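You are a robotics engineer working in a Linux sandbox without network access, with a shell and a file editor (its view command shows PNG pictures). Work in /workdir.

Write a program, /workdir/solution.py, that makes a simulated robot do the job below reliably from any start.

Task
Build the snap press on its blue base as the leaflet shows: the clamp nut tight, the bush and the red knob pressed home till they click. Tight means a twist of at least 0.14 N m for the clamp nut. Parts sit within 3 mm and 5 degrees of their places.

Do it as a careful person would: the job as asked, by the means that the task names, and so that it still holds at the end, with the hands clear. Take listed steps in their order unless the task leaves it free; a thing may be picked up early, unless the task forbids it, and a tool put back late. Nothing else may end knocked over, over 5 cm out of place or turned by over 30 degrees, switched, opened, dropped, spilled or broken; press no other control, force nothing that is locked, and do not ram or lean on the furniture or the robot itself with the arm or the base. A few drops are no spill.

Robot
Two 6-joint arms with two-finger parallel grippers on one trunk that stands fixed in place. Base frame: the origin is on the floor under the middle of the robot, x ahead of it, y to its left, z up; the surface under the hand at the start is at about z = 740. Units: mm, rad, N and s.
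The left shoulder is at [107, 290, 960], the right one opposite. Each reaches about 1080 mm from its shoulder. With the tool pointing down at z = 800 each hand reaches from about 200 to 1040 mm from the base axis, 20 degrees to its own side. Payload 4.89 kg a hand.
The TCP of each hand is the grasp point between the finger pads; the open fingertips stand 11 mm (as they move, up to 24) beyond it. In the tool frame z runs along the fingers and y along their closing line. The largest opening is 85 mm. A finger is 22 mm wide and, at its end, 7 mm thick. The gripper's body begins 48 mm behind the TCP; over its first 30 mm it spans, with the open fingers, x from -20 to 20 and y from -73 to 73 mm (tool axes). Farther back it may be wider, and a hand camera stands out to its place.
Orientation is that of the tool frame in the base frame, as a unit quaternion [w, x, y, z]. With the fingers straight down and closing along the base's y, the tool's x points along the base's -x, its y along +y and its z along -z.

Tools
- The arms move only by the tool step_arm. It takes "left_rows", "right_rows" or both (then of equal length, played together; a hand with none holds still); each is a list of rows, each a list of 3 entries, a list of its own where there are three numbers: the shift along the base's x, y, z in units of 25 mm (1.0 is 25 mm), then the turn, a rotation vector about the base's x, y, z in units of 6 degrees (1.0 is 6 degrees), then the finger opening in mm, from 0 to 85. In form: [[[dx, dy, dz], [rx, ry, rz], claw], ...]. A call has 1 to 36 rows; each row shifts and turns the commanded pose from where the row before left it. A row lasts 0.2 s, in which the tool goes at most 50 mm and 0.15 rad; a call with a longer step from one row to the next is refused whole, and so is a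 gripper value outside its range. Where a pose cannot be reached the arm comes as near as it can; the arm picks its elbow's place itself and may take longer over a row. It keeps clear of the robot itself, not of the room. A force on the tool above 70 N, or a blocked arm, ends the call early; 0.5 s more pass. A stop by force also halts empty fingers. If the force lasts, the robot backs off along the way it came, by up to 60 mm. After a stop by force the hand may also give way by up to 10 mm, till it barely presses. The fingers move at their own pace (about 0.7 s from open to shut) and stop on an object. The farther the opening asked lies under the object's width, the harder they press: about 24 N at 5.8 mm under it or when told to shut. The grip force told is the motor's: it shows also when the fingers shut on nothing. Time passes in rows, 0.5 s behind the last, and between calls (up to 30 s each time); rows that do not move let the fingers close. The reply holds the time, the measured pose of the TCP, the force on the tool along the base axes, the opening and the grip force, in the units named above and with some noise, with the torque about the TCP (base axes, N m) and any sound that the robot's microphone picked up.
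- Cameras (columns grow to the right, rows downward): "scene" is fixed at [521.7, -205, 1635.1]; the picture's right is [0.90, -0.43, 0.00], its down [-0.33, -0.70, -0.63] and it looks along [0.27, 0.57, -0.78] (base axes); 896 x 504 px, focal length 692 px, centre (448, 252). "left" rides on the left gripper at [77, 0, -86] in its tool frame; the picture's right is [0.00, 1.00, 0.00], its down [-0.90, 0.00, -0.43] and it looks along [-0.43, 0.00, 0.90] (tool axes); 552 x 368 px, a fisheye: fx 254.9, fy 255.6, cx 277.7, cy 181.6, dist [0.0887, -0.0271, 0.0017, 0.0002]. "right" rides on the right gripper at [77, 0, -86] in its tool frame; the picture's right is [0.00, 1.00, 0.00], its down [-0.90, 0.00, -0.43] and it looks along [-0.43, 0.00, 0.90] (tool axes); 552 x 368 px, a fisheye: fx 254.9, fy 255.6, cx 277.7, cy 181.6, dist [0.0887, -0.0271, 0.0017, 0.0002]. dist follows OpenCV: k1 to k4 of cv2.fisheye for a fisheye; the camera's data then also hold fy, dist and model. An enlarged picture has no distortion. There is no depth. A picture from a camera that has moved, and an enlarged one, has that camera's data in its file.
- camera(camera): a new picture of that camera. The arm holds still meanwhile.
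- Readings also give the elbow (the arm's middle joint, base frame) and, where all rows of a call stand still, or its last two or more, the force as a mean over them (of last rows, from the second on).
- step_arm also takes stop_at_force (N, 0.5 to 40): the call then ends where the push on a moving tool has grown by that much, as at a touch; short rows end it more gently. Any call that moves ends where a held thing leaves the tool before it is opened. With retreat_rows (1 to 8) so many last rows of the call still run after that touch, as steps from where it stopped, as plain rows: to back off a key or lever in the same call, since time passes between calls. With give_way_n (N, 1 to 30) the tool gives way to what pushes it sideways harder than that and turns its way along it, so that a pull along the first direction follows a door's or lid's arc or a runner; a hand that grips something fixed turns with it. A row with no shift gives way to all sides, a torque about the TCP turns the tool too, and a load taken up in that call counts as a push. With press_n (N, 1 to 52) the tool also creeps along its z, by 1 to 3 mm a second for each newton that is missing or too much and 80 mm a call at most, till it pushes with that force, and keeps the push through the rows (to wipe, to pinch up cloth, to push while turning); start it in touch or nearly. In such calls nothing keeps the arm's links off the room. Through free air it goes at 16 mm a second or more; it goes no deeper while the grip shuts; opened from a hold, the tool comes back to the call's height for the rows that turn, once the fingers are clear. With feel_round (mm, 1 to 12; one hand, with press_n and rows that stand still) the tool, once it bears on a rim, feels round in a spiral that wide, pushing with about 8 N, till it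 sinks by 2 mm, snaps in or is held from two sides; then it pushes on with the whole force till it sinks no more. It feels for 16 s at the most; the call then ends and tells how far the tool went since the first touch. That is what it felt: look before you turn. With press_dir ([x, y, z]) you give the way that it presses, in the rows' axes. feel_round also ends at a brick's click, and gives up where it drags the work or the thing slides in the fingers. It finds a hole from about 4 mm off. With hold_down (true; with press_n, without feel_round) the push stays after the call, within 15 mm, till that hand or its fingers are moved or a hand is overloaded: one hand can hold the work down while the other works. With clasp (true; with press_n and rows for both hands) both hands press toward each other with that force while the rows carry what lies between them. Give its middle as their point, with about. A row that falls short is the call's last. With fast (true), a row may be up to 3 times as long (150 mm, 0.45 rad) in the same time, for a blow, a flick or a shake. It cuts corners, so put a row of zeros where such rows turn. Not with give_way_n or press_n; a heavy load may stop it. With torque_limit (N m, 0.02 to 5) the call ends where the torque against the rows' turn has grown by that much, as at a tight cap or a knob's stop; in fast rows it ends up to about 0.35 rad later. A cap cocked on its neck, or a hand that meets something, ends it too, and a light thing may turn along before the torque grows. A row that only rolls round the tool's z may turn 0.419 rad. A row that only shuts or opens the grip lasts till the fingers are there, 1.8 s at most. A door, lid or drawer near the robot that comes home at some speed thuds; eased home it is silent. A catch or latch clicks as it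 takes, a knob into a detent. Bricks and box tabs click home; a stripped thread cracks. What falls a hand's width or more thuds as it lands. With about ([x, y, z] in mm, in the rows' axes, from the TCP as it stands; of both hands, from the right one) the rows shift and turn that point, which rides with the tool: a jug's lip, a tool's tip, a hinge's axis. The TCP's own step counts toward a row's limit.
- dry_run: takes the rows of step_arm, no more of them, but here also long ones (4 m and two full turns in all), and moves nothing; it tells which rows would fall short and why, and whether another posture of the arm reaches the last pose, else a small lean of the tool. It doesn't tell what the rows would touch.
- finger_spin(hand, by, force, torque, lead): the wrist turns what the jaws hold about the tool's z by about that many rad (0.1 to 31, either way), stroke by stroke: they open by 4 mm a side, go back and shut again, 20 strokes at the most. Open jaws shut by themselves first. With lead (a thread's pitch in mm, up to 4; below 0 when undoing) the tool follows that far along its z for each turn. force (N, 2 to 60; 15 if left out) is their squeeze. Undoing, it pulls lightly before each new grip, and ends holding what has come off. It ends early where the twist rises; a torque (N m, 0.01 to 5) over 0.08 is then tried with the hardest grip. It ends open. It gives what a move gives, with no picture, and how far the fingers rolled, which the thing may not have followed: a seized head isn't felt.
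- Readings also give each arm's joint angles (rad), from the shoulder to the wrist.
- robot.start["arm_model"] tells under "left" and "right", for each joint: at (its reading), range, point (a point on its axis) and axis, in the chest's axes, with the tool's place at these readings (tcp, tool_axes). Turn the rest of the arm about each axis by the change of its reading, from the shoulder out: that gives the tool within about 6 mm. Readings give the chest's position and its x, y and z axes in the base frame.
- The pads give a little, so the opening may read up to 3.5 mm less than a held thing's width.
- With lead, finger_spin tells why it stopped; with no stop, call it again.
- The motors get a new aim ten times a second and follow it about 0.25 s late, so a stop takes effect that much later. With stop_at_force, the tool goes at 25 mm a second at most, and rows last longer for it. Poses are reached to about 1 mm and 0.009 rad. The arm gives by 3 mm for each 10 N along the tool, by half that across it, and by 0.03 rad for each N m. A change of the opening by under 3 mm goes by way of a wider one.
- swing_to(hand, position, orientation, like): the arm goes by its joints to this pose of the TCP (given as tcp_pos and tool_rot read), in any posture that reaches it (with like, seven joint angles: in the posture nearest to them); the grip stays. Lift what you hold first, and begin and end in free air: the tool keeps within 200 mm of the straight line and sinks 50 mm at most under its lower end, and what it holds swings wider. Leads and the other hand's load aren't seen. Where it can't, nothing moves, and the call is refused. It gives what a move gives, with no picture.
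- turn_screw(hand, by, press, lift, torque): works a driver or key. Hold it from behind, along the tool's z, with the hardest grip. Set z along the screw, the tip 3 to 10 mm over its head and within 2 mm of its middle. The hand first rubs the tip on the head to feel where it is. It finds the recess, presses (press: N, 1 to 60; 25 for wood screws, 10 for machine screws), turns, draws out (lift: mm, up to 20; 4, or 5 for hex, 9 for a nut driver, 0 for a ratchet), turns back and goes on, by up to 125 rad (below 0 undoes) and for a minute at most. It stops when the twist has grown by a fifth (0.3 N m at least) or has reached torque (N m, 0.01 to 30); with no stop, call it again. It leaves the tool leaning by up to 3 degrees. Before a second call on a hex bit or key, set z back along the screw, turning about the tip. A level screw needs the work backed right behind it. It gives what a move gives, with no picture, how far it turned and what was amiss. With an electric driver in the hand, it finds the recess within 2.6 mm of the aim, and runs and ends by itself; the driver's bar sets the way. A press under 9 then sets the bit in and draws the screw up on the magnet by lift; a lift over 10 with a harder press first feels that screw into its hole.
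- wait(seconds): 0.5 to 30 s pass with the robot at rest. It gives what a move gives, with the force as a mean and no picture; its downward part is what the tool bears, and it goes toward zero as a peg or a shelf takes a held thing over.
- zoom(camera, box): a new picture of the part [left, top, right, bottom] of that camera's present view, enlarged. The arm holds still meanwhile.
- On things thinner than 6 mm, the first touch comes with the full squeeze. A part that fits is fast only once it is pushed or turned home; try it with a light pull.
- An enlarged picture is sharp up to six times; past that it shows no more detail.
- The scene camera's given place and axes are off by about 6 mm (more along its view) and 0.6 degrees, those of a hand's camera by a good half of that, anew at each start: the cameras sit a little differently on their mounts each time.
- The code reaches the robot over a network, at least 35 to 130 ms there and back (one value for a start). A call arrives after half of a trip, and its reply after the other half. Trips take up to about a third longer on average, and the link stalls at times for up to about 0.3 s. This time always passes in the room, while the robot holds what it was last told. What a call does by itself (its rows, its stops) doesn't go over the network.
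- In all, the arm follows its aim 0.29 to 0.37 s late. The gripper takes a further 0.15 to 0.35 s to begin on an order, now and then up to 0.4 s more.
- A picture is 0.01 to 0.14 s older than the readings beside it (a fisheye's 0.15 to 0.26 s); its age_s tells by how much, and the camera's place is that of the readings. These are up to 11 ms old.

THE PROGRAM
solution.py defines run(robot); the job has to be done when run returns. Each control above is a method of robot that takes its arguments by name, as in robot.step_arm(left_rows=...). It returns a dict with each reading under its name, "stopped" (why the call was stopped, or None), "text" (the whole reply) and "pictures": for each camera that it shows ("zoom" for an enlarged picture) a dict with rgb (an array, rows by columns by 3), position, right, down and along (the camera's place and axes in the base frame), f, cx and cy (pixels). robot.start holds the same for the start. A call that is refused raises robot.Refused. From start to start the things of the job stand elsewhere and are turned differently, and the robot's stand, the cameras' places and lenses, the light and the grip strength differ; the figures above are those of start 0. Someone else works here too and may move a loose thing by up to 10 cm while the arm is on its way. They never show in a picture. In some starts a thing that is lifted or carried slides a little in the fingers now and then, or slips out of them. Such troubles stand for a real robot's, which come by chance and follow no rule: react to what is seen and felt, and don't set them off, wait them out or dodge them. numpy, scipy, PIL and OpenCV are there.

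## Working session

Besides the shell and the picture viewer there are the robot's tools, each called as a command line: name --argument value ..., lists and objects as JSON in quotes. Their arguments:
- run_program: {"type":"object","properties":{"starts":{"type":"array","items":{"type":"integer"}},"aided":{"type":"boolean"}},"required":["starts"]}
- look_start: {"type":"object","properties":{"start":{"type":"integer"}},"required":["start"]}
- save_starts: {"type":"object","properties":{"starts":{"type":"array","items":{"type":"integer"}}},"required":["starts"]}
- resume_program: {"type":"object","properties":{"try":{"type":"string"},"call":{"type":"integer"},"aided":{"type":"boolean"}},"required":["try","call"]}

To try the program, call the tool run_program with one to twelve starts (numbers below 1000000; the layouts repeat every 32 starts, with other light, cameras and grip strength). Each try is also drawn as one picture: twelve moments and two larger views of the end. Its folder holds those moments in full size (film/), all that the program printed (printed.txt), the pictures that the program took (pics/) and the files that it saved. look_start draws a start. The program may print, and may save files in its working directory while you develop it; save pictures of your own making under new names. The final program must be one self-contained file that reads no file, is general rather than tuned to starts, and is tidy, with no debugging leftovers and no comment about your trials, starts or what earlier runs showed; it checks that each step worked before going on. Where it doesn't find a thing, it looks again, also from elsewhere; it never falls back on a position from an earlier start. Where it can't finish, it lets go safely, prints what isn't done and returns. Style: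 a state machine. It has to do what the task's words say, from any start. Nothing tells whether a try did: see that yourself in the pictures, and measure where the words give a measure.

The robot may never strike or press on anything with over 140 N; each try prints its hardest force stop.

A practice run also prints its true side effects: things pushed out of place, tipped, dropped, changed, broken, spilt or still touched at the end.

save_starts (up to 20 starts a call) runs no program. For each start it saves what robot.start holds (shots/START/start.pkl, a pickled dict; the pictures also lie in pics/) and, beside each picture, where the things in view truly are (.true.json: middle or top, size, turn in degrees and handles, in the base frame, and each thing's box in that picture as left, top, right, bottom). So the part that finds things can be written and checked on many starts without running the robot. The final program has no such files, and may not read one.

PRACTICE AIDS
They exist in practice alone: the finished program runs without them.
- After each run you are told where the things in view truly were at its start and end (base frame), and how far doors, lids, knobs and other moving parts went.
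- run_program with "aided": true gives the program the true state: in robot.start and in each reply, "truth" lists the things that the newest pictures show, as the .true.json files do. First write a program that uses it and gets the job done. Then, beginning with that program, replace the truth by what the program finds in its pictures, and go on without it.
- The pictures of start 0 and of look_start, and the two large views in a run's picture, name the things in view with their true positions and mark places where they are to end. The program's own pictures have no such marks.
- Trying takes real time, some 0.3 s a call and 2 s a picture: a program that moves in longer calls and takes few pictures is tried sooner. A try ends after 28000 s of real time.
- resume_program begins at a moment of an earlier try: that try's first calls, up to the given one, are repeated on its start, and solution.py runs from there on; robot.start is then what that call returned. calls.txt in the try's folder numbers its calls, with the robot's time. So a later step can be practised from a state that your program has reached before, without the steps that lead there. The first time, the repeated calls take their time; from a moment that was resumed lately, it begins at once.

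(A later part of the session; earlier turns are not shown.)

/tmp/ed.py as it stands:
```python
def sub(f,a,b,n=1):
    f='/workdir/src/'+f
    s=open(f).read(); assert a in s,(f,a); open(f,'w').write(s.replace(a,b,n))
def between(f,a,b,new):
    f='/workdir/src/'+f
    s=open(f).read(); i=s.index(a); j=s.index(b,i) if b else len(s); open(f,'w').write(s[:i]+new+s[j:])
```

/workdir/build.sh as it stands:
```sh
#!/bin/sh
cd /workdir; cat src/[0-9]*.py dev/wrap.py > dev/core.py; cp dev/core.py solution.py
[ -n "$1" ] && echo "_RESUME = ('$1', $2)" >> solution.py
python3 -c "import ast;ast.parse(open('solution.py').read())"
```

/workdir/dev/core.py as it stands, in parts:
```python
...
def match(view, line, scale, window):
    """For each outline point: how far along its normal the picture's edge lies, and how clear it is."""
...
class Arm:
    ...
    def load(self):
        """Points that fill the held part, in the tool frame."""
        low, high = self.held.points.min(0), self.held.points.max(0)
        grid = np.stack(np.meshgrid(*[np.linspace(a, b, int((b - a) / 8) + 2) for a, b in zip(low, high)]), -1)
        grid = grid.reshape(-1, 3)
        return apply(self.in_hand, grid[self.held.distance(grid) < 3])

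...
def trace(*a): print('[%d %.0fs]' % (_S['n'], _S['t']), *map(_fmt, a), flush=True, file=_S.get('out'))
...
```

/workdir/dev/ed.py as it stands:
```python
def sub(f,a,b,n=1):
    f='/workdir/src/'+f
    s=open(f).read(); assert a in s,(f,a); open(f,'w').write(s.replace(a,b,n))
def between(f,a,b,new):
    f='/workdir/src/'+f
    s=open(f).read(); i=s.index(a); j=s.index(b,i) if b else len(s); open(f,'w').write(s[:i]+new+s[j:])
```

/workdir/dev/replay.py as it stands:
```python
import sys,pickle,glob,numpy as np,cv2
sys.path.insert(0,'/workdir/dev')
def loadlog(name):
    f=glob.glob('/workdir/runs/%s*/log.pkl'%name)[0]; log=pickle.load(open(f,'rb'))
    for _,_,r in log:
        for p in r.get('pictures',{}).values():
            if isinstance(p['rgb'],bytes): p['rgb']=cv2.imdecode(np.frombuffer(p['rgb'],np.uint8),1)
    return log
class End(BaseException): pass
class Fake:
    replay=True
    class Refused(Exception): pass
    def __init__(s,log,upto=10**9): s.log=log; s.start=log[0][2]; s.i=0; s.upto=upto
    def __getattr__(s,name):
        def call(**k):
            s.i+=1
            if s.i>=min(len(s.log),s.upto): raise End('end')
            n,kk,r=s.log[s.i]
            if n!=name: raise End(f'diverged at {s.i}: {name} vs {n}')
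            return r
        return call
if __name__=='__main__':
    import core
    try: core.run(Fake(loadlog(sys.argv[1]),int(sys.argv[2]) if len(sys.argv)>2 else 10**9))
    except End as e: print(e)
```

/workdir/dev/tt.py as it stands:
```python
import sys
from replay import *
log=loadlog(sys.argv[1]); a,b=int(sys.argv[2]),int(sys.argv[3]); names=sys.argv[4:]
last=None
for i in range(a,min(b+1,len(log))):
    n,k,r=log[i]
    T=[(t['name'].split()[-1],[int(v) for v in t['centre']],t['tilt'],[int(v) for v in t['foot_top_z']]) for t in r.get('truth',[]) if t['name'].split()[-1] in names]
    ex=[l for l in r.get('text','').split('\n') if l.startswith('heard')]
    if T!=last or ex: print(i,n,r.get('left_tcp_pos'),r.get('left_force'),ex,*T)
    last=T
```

run_program --starts '[1,5,9,12]' --aided true

```text
start 1: the program ran to its end; ended at 115 s after 59 calls; force stops 0; side effects: sp die is still touched; picture: runs/025_start1/film.png
truly, at the start (base frame, mm): lower die middle [483.0, 404.0, 748.0], turned 88.0 degrees; column spacer middle [523.0, 340.0, 763.0], turned 39.0 degrees; press head middle [512.0, 211.0, 753.0], turned -66.0 degrees; return spring middle [674.0, 544.0, 755.0], turned -174.0 degrees; press ram middle [734.0, 492.0, 795.0], turned -102.0 degrees; clamp nut middle [610.0, 194.0, 748.0], turned -128.0 degrees; guide bush middle [780.0, 240.0, 754.0], turned -132.0 degrees; palm knob middle [589.0, 417.0, 755.0], turned -20.0 degrees; form neck middle [622.0, 32.0, 759.0], turned -90.0 degrees; form slice middle [568.0, -53.0, 750.0], turned -97.0 degrees; form slice middle [672.0, -53.0, 750.0], turned -90.0 degrees; form slice middle [567.0, -173.0, 750.0], turned -91.0 degrees; neck disc middle [732.0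, 32.0, 744.0], turned -90.0 degrees; form slice middle [678.0, -173.0, 750.0], turned -84.0 degrees
truly, at the end (base frame, mm): lower die middle [679.0, 346.0, 783.0], turned 104.0 degrees; column spacer middle [523.0, 340.0, 763.0], turned 39.0 degrees; press head middle [512.0, 211.0, 753.0], turned -66.0 degrees; return spring middle [674.0, 544.0, 755.0], turned -174.0 degrees; press ram middle [734.0, 492.0, 795.0], turned -102.0 degrees; clamp nut middle [610.0, 194.0, 748.0], turned -128.0 degrees; guide bush middle [780.0, 240.0, 754.0], turned -132.0 degrees; palm knob middle [589.0, 417.0, 755.0], turned -20.0 degrees; ram block middle [758.0, 487.0, 757.0], turned -12.0 degrees; snap press leaflet middle [943.0, 293.0, 873.0], turned -91.0 degrees; form neck middle [622.0, 32.0, 759.0], turned -90.0 degrees; form slice middle [672.0, -53.0, 750.0], turned -90.0 degrees; column collar middle [557.0, -268.0, 745.0], turned -90.0 degrees; form slice middle [786.0, -53.0, 750.0], turned -83.0 degrees; form slice middle [568.0, -53.0, 750.0], turned -97.0 degrees; form slice middle [567.0, -173.0, 750.0], turned -91.0 degrees
.py", line 1720, in run
    try: _run(spy)
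         ~~~~^^^^^
  File "solution.py", line 1716, in _run
    job.run()
    ~~~~~~~^^
  File "solution.py", line 1335, in run
    state = state()
  File "solution.py", line 1503, in fit
    self.eye.check_hold()
    ~~~~~~~~~~~~~~~~~~~^^
  File "solution.py", line 1072, in check_hold
    trace("in hand", shape, pose, rating, "level/closing/up", (point(pose, pad) - point(guess, pad)) @ np.array([level, closing, up]).T, "swing", rotvec(pose[:3, :3] @ guess[:3, :3].T) @ closing / DEG, np.array([f[0] for f in fits]).reshape(3, -1).max(1))
                                                                                                                                                                                                          ~~~~~~~~~~~~~~~~~~~~~~~~~~~~~~~~~~~~~~^^^^^^^
ValueError: cannot reshape array of size 8 into shape (3,newaxis)

real 177 cpu 32

start 5: the program ran to its end; ended at 110 s after 55 calls; force stops 0; side effects: sp die is still touched; picture: runs/025_start5/film.png
truly, at the start (base frame, mm): lower die middle [639.0, 474.0, 748.0], turned -163.0 degrees; column spacer middle [665.0, 288.0, 763.0], turned 2.0 degrees; press head middle [736.0, 412.0, 753.0], turned 175.0 degrees; return spring middle [779.0, 168.0, 755.0], turned 108.0 degrees; press ram middle [865.0, 449.0, 795.0], turned -82.0 degrees; clamp nut middle [643.0, 226.0, 748.0], turned -43.0 degrees; guide bush middle [798.0, 276.0, 770.0], turned 1.0 degrees; palm knob middle [782.0, 512.0, 755.0], turned -132.0 degrees; form slice middle [718.0, -53.0, 750.0], turned -97.0 degrees
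truly, at the end (base frame, mm): lower die middle [826.0, 349.0, 783.0], turned 137.0 degrees; column spacer middle [665.0, 288.0, 763.0], turned 2.0 degrees; press head middle [736.0, 412.0, 753.0], turned 175.0 degrees; return spring middle [779.0, 168.0, 755.0], turned 108.0 degrees; press ram middle [865.0, 449.0, 795.0], turned -82.0 degrees; clamp nut middle [643.0, 226.0, 748.0], turned -43.0 degrees; guide bush middle [798.0, 276.0, 770.0], turned 1.0 degrees; palm knob middle [782.0, 512.0, 755.0], turned -132.0 degrees; ram block middle [889.0, 453.0, 757.0], turned 8.0 degrees; snap press leaflet middle [1067.0, 351.0, 873.0], turned -89.0 degrees; form neck middle [772.0, 32.0, 759.0], turned -90.0 degrees; neck disc middle [882.0, 32.0, 744.0], turned -90.0 degrees; form slice middle [822.0, -53.0, 750.0], turned -90.0 degrees; form slice middle [936.0, -53.0, 750.0], turned -83.0 degrees
.py", line 1720, in run
    try: _run(spy)
         ~~~~^^^^^
  File "solution.py", line 1716, in _run
    job.run()
    ~~~~~~~^^
  File "solution.py", line 1335, in run
    state = state()
  File "solution.py", line 1503, in fit
    self.eye.check_hold()
    ~~~~~~~~~~~~~~~~~~~^^
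  File "solution.py", line 1072, in check_hold
    trace("in hand", shape, pose, rating, "level/closing/up", (point(pose, pad) - point(guess, pad)) @ np.array([level, closing, up]).T, "swing", rotvec(pose[:3, :3] @ guess[:3, :3].T) @ closing / DEG, np.array([f[0] for f in fits]).reshape(3, -1).max(1))
                                                                                                                                                                                                          ~~~~~~~~~~~~~~~~~~~~~~~~~~~~~~~~~~~~~~^^^^^^^
ValueError: cannot reshape array of size 8 into shape (3,newaxis)

real 163 cpu 30

start 9: the program ran to its end; ended at 198 s after 121 calls; force stops 0; side effects: sp die is still touched; picture: runs/025_start9/film.png
truly, at the start (base frame, mm): lower die middle [521.0, 191.0, 748.0], turned 2.0 degrees; column spacer middle [618.0, 162.0, 763.0], turned 111.0 degrees; press head middle [804.0, 207.0, 753.0], turned 46.0 degrees; return spring middle [692.0, 427.0, 755.0], turned 133.0 degrees; press ram middle [772.0, 466.0, 795.0], turned -81.0 degrees; clamp nut middle [626.0, 322.0, 748.0], turned -10.0 degrees; guide bush middle [730.0, 326.0, 770.0], turned 8.0 degrees; palm knob middle [734.0, 99.0, 755.0], turned 49.0 degrees; form slice middle [618.0, -53.0, 750.0], turned -97.0 degrees; form neck middle [672.0, 32.0, 759.0], turned -90.0 degrees; form slice middle [617.0, -173.0, 750.0], turned -91.0 degrees; form slice middle [722.0, -53.0, 750.0], turned -90.0 degrees; form slice middle [728.0, -173.0, 750.0], turned -84.0 degrees; neck disc middle [782.0, 32.0, 744.0], turned -90.0 degrees; column collar middle [607.0, -268.0, 745.0], turned -90.0 degrees; form slice middle [836.0, -53.0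, 750.0], turned -83.0 degrees
truly, at the end (base frame, mm): lower die middle [585.0, 85.0, 775.0], turned -150.0 degrees; column spacer middle [618.0, 162.0, 763.0], turned 111.0 degrees; press head middle [804.0, 207.0, 753.0], turned 46.0 degrees; return spring middle [692.0, 427.0, 755.0], turned 133.0 degrees; press ram middle [772.0, 466.0, 795.0], turned -81.0 degrees; clamp nut middle [626.0, 322.0, 748.0], turned -10.0 degrees; guide bush middle [730.0, 326.0, 770.0], turned 8.0 degrees; palm knob middle [734.0, 98.0, 755.0], turned 47.0 degrees; form neck middle [672.0, 32.0, 759.0], turned -90.0 degrees; form slice middle [618.0, -53.0, 750.0], turned -97.0 degrees; form slice middle [722.0, -53.0, 750.0], turned -90.0 degrees; neck disc middle [782.0, 32.0, 744.0], turned -90.0 degrees; form slice middle [617.0, -173.0, 750.0], turned -91.0 degrees; form slice middle [836.0, -53.0, 750.0], turned -83.0 degrees; form slice middle [728.0, -173.0, 750.0], turned -84.0 degrees; column collar middle [607.0, -268.0, 745.0], turned -90.0 degrees
setback: the lower die left the fingers
setback: there is no room to grip the lower die
setback: there is no room to grip the lower die
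setback: there is no room to grip the lower die
setback: there is no room to grip the lower die
setback: there is no room to grip the lower die
setback: there is no room to grip the lower die
setback: there is no room to grip the lower die
 line 1720, in run
    try: _run(spy)
         ~~~~^^^^^
  File "solution.py", line 1716, in _run
    job.run()
    ~~~~~~~^^
  File "solution.py", line 1335, in run
    state = state()
  File "solution.py", line 1482, in set_down
    self.eye.check_hold()
    ~~~~~~~~~~~~~~~~~~~^^
  File "solution.py", line 1072, in check_hold
    trace("in hand", shape, pose, rating, "level/closing/up", (point(pose, pad) - point(guess, pad)) @ np.array([level, closing, up]).T, "swing", rotvec(pose[:3, :3] @ guess[:3, :3].T) @ closing / DEG, np.array([f[0] for f in fits]).reshape(3, -1).max(1))
                                                                                                                                                                                                          ~~~~~~~~~~~~~~~~~~~~~~~~~~~~~~~~~~~~~~^^^^^^^
ValueError: cannot reshape array of size 8 into shape (3,newaxis)

real 296 cpu 52

start 12: the program ran to its end; ended at 122 s after 61 calls; force stops 0; side effects: sp die is still touched; picture: runs/025_start12/film.png
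truly, at the start (base frame, mm): lower die middle [766.0, 515.0, 748.0], turned -1.0 degrees; column spacer middle [756.0, 112.0, 763.0], turned -113.0 degrees; press head middle [737.0, 289.0, 753.0], turned -75.0 degrees; return spring middle [466.0, 150.0, 755.0], turned 99.0 degrees; press ram middle [633.0, 485.0, 795.0], turned -119.0 degrees; clamp nut middle [445.0, 341.0, 748.0], turned -103.0 degrees; guide bush middle [628.0, 287.0, 770.0], turned -24.0 degrees; palm knob middle [637.0, 157.0, 755.0], turned -12.0 degrees; form neck middle [572.0, 32.0, 759.0], turned -90.0 degrees; form slice middle [518.0, -53.0, 750.0], turned -97.0 degrees; ram block middle [655.0, 473.0, 757.0], turned -29.0 degrees; form slice middle [622.0, -53.0, 750.0], turned -90.0 degrees; neck disc middle [682.0, 32.0, 744.0], turned -90.0 degrees
truly, at the end (base frame, mm): lower die middle [628.0, 347.0, 784.0], turned -77.0 degrees; column spacer middle [756.0, 112.0, 763.0], turned -113.0 degrees; press head middle [737.0, 289.0, 753.0], turned -75.0 degrees; return spring middle [466.0, 150.0, 755.0], turned 99.0 degrees; press ram middle [633.0, 485.0, 795.0], turned -119.0 degrees; clamp nut middle [445.0, 341.0, 748.0], turned -103.0 degrees; guide bush middle [628.0, 287.0, 770.0], turned -24.0 degrees; palm knob middle [637.0, 157.0, 755.0], turned -12.0 degrees; ram block middle [655.0, 473.0, 757.0], turned -29.0 degrees; snap press leaflet middle [893.0, 307.0, 873.0], turned -90.0 degrees; form neck middle [572.0, 32.0, 759.0], turned -90.0 degrees; neck disc middle [682.0, 32.0, 744.0], turned -90.0 degrees; column collar middle [507.0, -268.0, 745.0], turned -90.0 degrees; form slice middle [622.0, -53.0, 750.0], turned -90.0 degrees; form slice middle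 [517.0, -173.0, 750.0], turned -91.0 degrees; form slice middle [518.0, -53.0, 750.0], turned -97.0 degrees
.py", line 1720, in run
    try: _run(spy)
         ~~~~^^^^^
  File "solution.py", line 1716, in _run
    job.run()
    ~~~~~~~^^
  File "solution.py", line 1335, in run
    state = state()
  File "solution.py", line 1503, in fit
    self.eye.check_hold()
    ~~~~~~~~~~~~~~~~~~~^^
  File "solution.py", line 1072, in check_hold
    trace("in hand", shape, pose, rating, "level/closing/up", (point(pose, pad) - point(guess, pad)) @ np.array([level, closing, up]).T, "swing", rotvec(pose[:3, :3] @ guess[:3, :3].T) @ closing / DEG, np.array([f[0] for f in fits]).reshape(3, -1).max(1))
                                                                                                                                                                                                          ~~~~~~~~~~~~~~~~~~~~~~~~~~~~~~~~~~~~~~^^^^^^^
ValueError: cannot reshape array of size 8 into shape (3,newaxis)

real 193 cpu 42
```

```bash
cd /workdir && python3 - <<'E'
import sys; sys.path.insert(0,'dev')
from ed import *
sub('50_eye.py',', np.array([f[0] for f in fits]).reshape(3, -1).max(1))',', np.array([f[0] for f in fits]))')
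E
./build.sh; cut -c1-260 runs/025_start9/trace.txt | sed -n '1,200p' | grep -v "identify" | tail -n +18 | head -120
```

```text
[58 115s] SETBACK the lower die left the fingers
[58 115s] == recover lower die
[60 118s] == review lower die
[60 118s] == choose lower die
[60 118s] == search lower die
[64 120s] == choose lower die
[64 120s] == approach lower die
[64 120s] plan lower die pick <741.9 141.4 769.3 t170.0 y-122> goal <591.3 80.1 750.5 t90.0 y-89> False place <593.2 76.8 769.3 t170.0 y120>
[66 126s] confirm lower die <738.8 137.3 750.5 t90.0 y-122> 0.76 [-1.08 -0.88 -0.  ]
[67 126s] SETBACK there is no room to grip the lower die
[67 126s] == recover lower die
[69 129s] == review lower die
[69 129s] == choose lower die
[69 129s] == approach lower die
[71 132s] confirm lower die <738.7 137.5 750.4 t90.0 y-125> 0.77 [-0.11  0.16 -0.01]
[72 132s] SETBACK there is no room to grip the lower die
[72 132s] == recover lower die
[74 135s] == review lower die
[74 135s] == choose lower die
[74 135s] == approach lower die
[76 138s] confirm lower die <738.7 137.5 750.4 t90.0 y67> 0.77 [-0.07  0.08 -0.  ]
[77 138s] SETBACK there is no room to grip the lower die
[77 138s] == recover lower die
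[79 141s] == review lower die
[79 141s] == choose lower die
[79 141s] == approach lower die
[81 144s] confirm lower die <738.8 137.5 750.4 t90.0 y61> 0.77 [ 0.14 -0.01 -0.  ]
[82 144s] SETBACK there is no room to grip the lower die
[82 144s] == recover lower die
[84 147s] == review lower die
[84 147s] == choose lower die
[84 147s] == approach lower die
[86 150s] confirm lower die <738.8 137.5 750.4 t90.0 y61> 0.77 [-0.02 -0.07 -0.01]
[87 150s] SETBACK there is no room to grip the lower die
[87 150s] == recover lower die
[89 153s] == review lower die
[89 153s] == choose lower die
[89 153s] == approach lower die
[91 156s] confirm lower die <738.6 137.4 750.4 t90.0 y60> 0.76 [-0.21 -0.09 -0.  ]
[92 156s] SETBACK there is no room to grip the lower die
[92 156s] == recover lower die
[94 159s] == review lower die
[94 159s] == choose lower die
[94 159s] == approach lower die
[96 162s] confirm lower die <738.7 137.4 750.4 t90.0 y61> 0.76 [ 0.08  0.02 -0.01]
[97 162s] SETBACK there is no room to grip the lower die
[97 162s] == recover lower die
[99 165s] == review lower die
[99 165s] == choose lower die
[99 165s] == approach lower die
[101 168s] confirm lower die <738.7 137.6 750.4 t90.0 y60> 0.76 [ 0.06  0.26 -0.  ]
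[102 168s] plan lower die pick <742.5 144.3 769.1 t160.0 y-120> goal <594.2 83.0 750.5 t90.0 y-59> False place <600.8 79.2 769.2 t160.0 y150>
[104 172s] confirm lower die <738.9 137.7 750.4 t90.0 y60> 0.89 [ 0.15  0.08 -0.  ]
[105 172s] plan lower die pick <742.5 144.0 768.0 t160.0 y-120> goal <591.3 80.1 750.5 t90.0 y-89> False place <594.9 73.8 768.1 t160.0 y120>
[105 172s] == pick lower die
[119 192s] == set_down lower die
[121 198s] TRUTH [('die', [585.0, 85.0, 775.0], 90), ('spacer', [618.0, 162.0, 763.0], 0), ('head', [804.0, 207.0, 753.0], 0), ('spring', [692.0, 427.0, 755.0], 0), ('ram', [772.0, 466.0, 795.0], 0), ('nut', [626.0, 322.0, 748.0], 0), ('bush', [730.0, 326.0, 7
```

View /workdir/runs/025_start9/film.png

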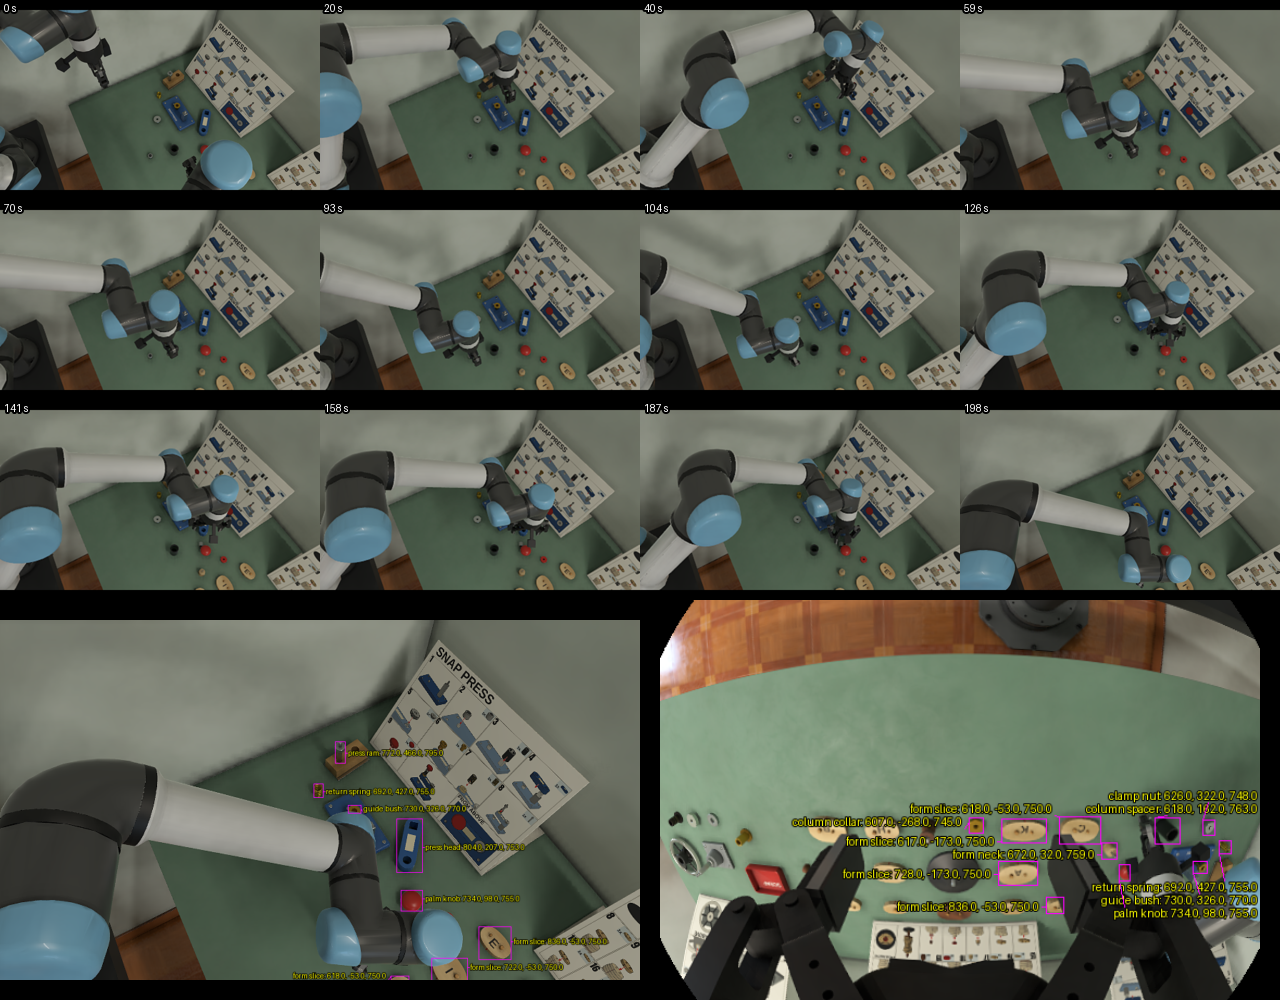

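```bash
cd /workdir && cut -c1-300 runs/025_start9/trace.txt | awk -F'[][ ]' '$2>=28 && $2<=64' ; cd dev; python3 tt.py 025_start9 50 66 "lower die" "palm knob"
```

```text
[28 59s] identify red [738.29  97.53 752.46] 1410.09 palm knob <735.1 100.0 740.5 t0.0 y-0> 0.90
[29 59s] identify gold [693.61 430.46 752.46] 872.13 return spring <691.4 427.8 740.5 t0.0 y-0> 0.78
[30 59s] identify black [624.11 162.85 752.46] 1467.69 column spacer <618.5 162.0 740.4 t0.0 y-0> 0.88
[31 59s] identify steel [625.71 322.78 752.46] 649.10 clamp nut <625.3 322.5 740.5 t0.0 y0> 0.65
[32 59s] identify steel [520.8  190.02 752.46] 220.10 lower die <521.4 190.9 740.5 t0.0 y0> 0.79
[35 74s] identify wood [797.   474.71 752.46] 7627.01 ram block <795.6 470.1 740.5 t0.0 y9> 0.58
[36 74s] identify steel [1038.72   46.39  752.46] 134.56 press ram <980.8 62.0 746.3 t85.5 y-12> 0.25
[37 74s] identify steel [778.8   24.94 752.46] 115.11 press ram <717.3 26.5 746.3 t85.5 y12> 0.00
[40 83s] ram <772.0 466.1 744.5 t0.2 y0> 0.81
[42 86s] 300.00 [  0. 597.   0.] [906.93   0.   740.46] [ 0. 58.  0.] <727.3 307.0 740.5 t0.0 y90>
[42 86s] == choose None
[42 86s] == approach lower die
[42 86s] plan lower die pick <521.4 190.9 766.5 t180.0 y-180> goal <727.1 347.0 756.5 t0.0 y0> True place <727.1 347.0 782.5 t180.0 y-180>
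[44 93s] confirm lower die <521.4 190.8 740.4 t0.0 y-0> 0.88 [-0.04 -0.03 -0.02]
[45 93s] plan lower die pick <521.4 190.8 766.5 t180.0 y180> goal <727.1 347.0 756.5 t0.0 y0> True place <727.1 347.0 782.5 t180.0 y-180>
[45 93s] == pick lower die
[57 112s] == fit lower die
[58 115s]     step_arm [676.7, 306.1, 828.5] F [-0.9, -0.7, 0.1] gap 0.00 ['stopped in row 12 (left hand): the held thing left the tool']
[58 115s] SETBACK the lower die left the fingers
[58 115s] == recover lower die
[60 118s] == review lower die
[60 118s] == choose lower die
[60 118s] == search lower die
[63 120s] identify steel [682.84  19.29 752.46] 181.93 lower die <665.0 16.7 750.5 t90.0 y16> 0.32
[64 120s] identify steel [736.52 130.51 752.46] 148.74 lower die <739.9 138.2 750.5 t90.0 y-123> 0.72
[64 120s] == choose lower die
[64 120s] == approach lower die
[64 120s] plan lower die pick <741.9 141.4 769.3 t170.0 y-122> goal <591.3 80.1 750.5 t90.0 y-89> False place <593.2 76.8 769.3 t170.0 y120>
50 step_arm [520.0, 189.9, 766.9] [0.0, -0.4, 0.2] []
```

```bash
cd /workdir/dev; cat tt.py; python3 - <<'E'
import pickle
log=pickle.load(open('/workdir/runs/025_start9/log.pkl','rb'))
for i in range(46,66):
    n,k,r=log[i]
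    tr={t['name']:t for t in r.get('truth',[])}
    d=tr.get('lower die')
    print(i,n,len(k.get('left_rows',[])),r.get('time_s'),r.get('left_tcp_pos'),r.get('left_finger_gap'),r.get('left_gripper_force'),d and (d['centre'],d['tilt']), [l for l in r['text'].split('\n') if 'heard' in l])
import numpy as np
print(np.round([r[0] for r in log[58][1]['left_rows']],2))
E
```

```text
import sys
from replay import *
log=loadlog(sys.argv[1]); a,b=int(sys.argv[2]),int(sys.argv[3]); names=sys.argv[4:]
last=None
for i in range(a,min(b+1,len(log))):
    n,k,r=log[i]
    T=[(t['name'].split()[-1],[int(v) for v in t['centre']],t['tilt'],[int(v) for v in t['foot_top_z']]) for t in r.get('truth',[]) if t['name'].split()[-1] in names]
    ex=[l for l in r.get('text','').split('\n') if l.startswith('heard')]
    if T!=last or ex: print(i,n,r.get('left_tcp_pos'),r.get('left_force'),ex,*T)
    last=T
46 step_arm 1 98.4 [522.7, 193.0, 812.0] 34.1 0.1 ([521.0, 191.0, 748.0], 0) []
47 step_arm 2 99.6 [522.6, 193.1, 801.8] 34.1 0.1 ([521.0, 191.0, 748.0], 0) []
48 step_arm 1 100.5 [522.4, 190.3, 801.8] 34.1 0.0 ([521.0, 191.0, 748.0], 0) []
49 step_arm 1 101.5 [521.7, 191.0, 801.8] 34.1 0.1 ([521.0, 191.0, 748.0], 0) []
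50 step_arm 9 104.0 [520.0, 189.9, 766.9] 34.1 0.0 ([521.0, 191.0, 748.0], 0) []
51 step_arm 2 105.2 [521.4, 190.3, 766.9] 34.1 0.0 ([521.0, 191.0, 748.0], 0) []
52 step_arm 1 106.2 [521.0, 191.6, 766.9] 34.1 0.0 ([521.0, 191.0, 748.0], 0) []
53 step_arm 1 107.1 [521.0, 191.3, 766.9] 34.1 0.1 ([521.0, 191.0, 748.0], 0) []
54 step_arm 1 108.1 [521.8, 190.5, 766.9] 34.1 0.1 ([521.0, 191.0, 748.0], 0) []
55 step_arm 1 109.0 [521.8, 190.5, 766.9] 34.1 0.1 ([521.0, 191.0, 748.0], 0) []
56 step_arm 1 110.4 [521.8, 190.5, 766.8] 19.7 24.7 ([521.0, 191.0, 748.0], 0) []
57 step_arm 6 112.3 [521.1, 189.9, 795.9] 19.7 24.8 ([521.0, 190.0, 777.0], 0) []
58 step_arm 14 115.2 [676.7, 306.1, 828.5] 0.0 19.2 ([735.0, 131.0, 750.0], 90) []
59 step_arm 1 116.5 [675.1, 304.9, 828.4] 8.0 0.0 ([735.0, 131.0, 750.0], 90) []
60 step_arm 2 117.7 [676.5, 306.2, 872.4] 8.0 0.1 ([735.0, 131.0, 750.0], 90) []
61 step_arm 7 119.9 [665.9, 306.2, 932.5] 8.0 0.0 ([735.0, 131.0, 750.0], 90) []
62 camera 0 None None None None ([735.0, 131.0, 750.0], 90) []
63 zoom 0 None None None None ([735.0, 131.0, 750.0], 90) []
64 zoom 0 None None None None ([735.0, 131.0, 750.0], 90) []
65 step_arm 14 126.1 [740.8, 136.3, 813.6] 84.9 0.0 ([735.0, 131.0, 750.0], 90) []
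[[ 0.    0.    0.63]
 [ 0.    0.    0.63]
 [ 0.82  0.63  0.  ]
 [ 0.82  0.63  0.  ]
 [ 0.82  0.63  0.  ]
 [ 0.82  0.63  0.  ]
 [ 0.82  0.63  0.  ]
 [ 0.82  0.63  0.  ]
 [ 0.82  0.63  0.  ]
 [ 0.82  0.63  0.  ]
 [ 0.82  0.63  0.  ]
 [ 0.82  0.63  0.  ]
 [ 0.    0.   -1.  ]
 [ 0.    0.    0.  ]]
```

```bash
cd /workdir/dev; cat replay.py | head -40; cat > idstat.py <<'E'
import sys,re,pickle,glob,numpy as np
from collections import defaultdict
T=defaultdict(list);Fa=defaultdict(list)
for d in sys.argv[1:]:
    log=pickle.load(open(d+'/log.pkl','rb'))
    seen={}
    truth=[]
    for n,k,r in log:
        for t in r.get('truth',[]): seen[t['name']]=t['centre']
        truth.append(dict(seen))
    for l in open(d+'/trace.txt'):
        m=re.match(r'\[(\d+) \d+s\] (identify \w+ \[.*?\] [\d.]+|confirm) ([a-z ]+) <(\S+) (\S+) (\S+) t(\S+) .*?> ([\d.]+)',l)
        if not m: continue
        i=min(int(m[1]),len(truth)-1); name=m[3]; c=truth[i].get(name)
        if c is None: continue
        ok=np.hypot(float(m[4])-c[0],float(m[5])-c[1])<(20 if 'ram' not in name else 60)
        (T if ok else Fa)[m[2][:3],name].append(float(m[8]))
for k in sorted(set(T)|set(Fa)): print(k,'true',sorted(T[k])[:6],len(T[k]),'false',sorted(Fa[k])[::-1][:6],len(Fa[k]))
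E
python3 idstat.py ../runs/02[1-5]_*
```

```text
import sys,pickle,glob,numpy as np,cv2
sys.path.insert(0,'/workdir/dev')
def loadlog(name):
    f=glob.glob('/workdir/runs/%s*/log.pkl'%name)[0]; log=pickle.load(open(f,'rb'))
    for _,_,r in log:
        for p in r.get('pictures',{}).values():
            if isinstance(p['rgb'],bytes): p['rgb']=cv2.imdecode(np.frombuffer(p['rgb'],np.uint8),1)
    return log
class End(BaseException): pass
class Fake:
    replay=True
    class Refused(Exception): pass
    def __init__(s,log,upto=10**9): s.log=log; s.start=log[0][2]; s.i=0; s.upto=upto
    def __getattr__(s,name):
        def call(**k):
            s.i+=1
            if s.i>=min(len(s.log),s.upto): raise End('end')
            n,kk,r=s.log[s.i]
            if n!=name: raise End(f'diverged at {s.i}: {name} vs {n}')
            return r
        return call
if __name__=='__main__':
    import core
    try: core.run(Fake(loadlog(sys.argv[1]),int(sys.argv[2]) if len(sys.argv)>2 else 10**9))
    except End as e: print(e)
('con', 'clamp nut') true [0.72, 0.72, 0.73, 0.75, 0.75] 5 false [0.06] 1
('con', 'column spacer') true [0.86, 0.88, 0.89, 0.89, 0.9, 0.91] 6 false [] 0
('con', 'guide bush') true [0.77, 0.8, 0.82, 0.82, 0.82, 0.82] 18 false [] 0
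('con', 'lower die') true [0.76, 0.76, 0.76, 0.76, 0.77, 0.77] 19 false [0.06] 1
('con', 'palm knob') true [0.83, 0.84, 0.88, 0.89, 0.9] 5 false [] 0
('con', 'press head') true [0.84, 0.84, 0.85, 0.86, 0.86, 0.87] 19 false [] 0
('con', 'press ram') true [0.5, 0.51, 0.74, 0.78, 0.83] 5 false [] 0
('con', 'return spring') true [0.79, 0.84, 0.87, 0.89] 4 false [] 0
('ide', 'clamp nut') true [0.61, 0.62, 0.65, 0.65, 0.65, 0.66] 11 false [] 0
('ide', 'column spacer') true [0.26, 0.33, 0.83, 0.85, 0.86, 0.87] 12 false [] 0
('ide', 'guide bush') true [0.75, 0.78, 0.79, 0.79, 0.81, 0.82] 7 false [] 0
('ide', 'lower die') true [0.71, 0.72, 0.76, 0.76, 0.76, 0.77] 12 false [0.32, 0.19, 0.04] 3
('ide', 'palm knob') true [0.72, 0.75, 0.78, 0.8, 0.8, 0.8] 10 false [] 0
('ide', 'press head') true [0.23, 0.7, 0.72, 0.78, 0.78, 0.78] 11 false [] 0
('ide', 'press ram') true [0.08, 0.15, 0.3] 3 false [0.39, 0.25, 0.24, 0.1, 0.04, 0.03] 15
('ide', 'ram block') true [0.03, 0.14, 0.2, 0.54, 0.58, 0.59] 13 false [0.12, 0.08, 0.08, 0.06, 0.01] 5
('ide', 'return spring') true [0.59, 0.69, 0.71, 0.71, 0.78, 0.78] 10 false [] 0
```

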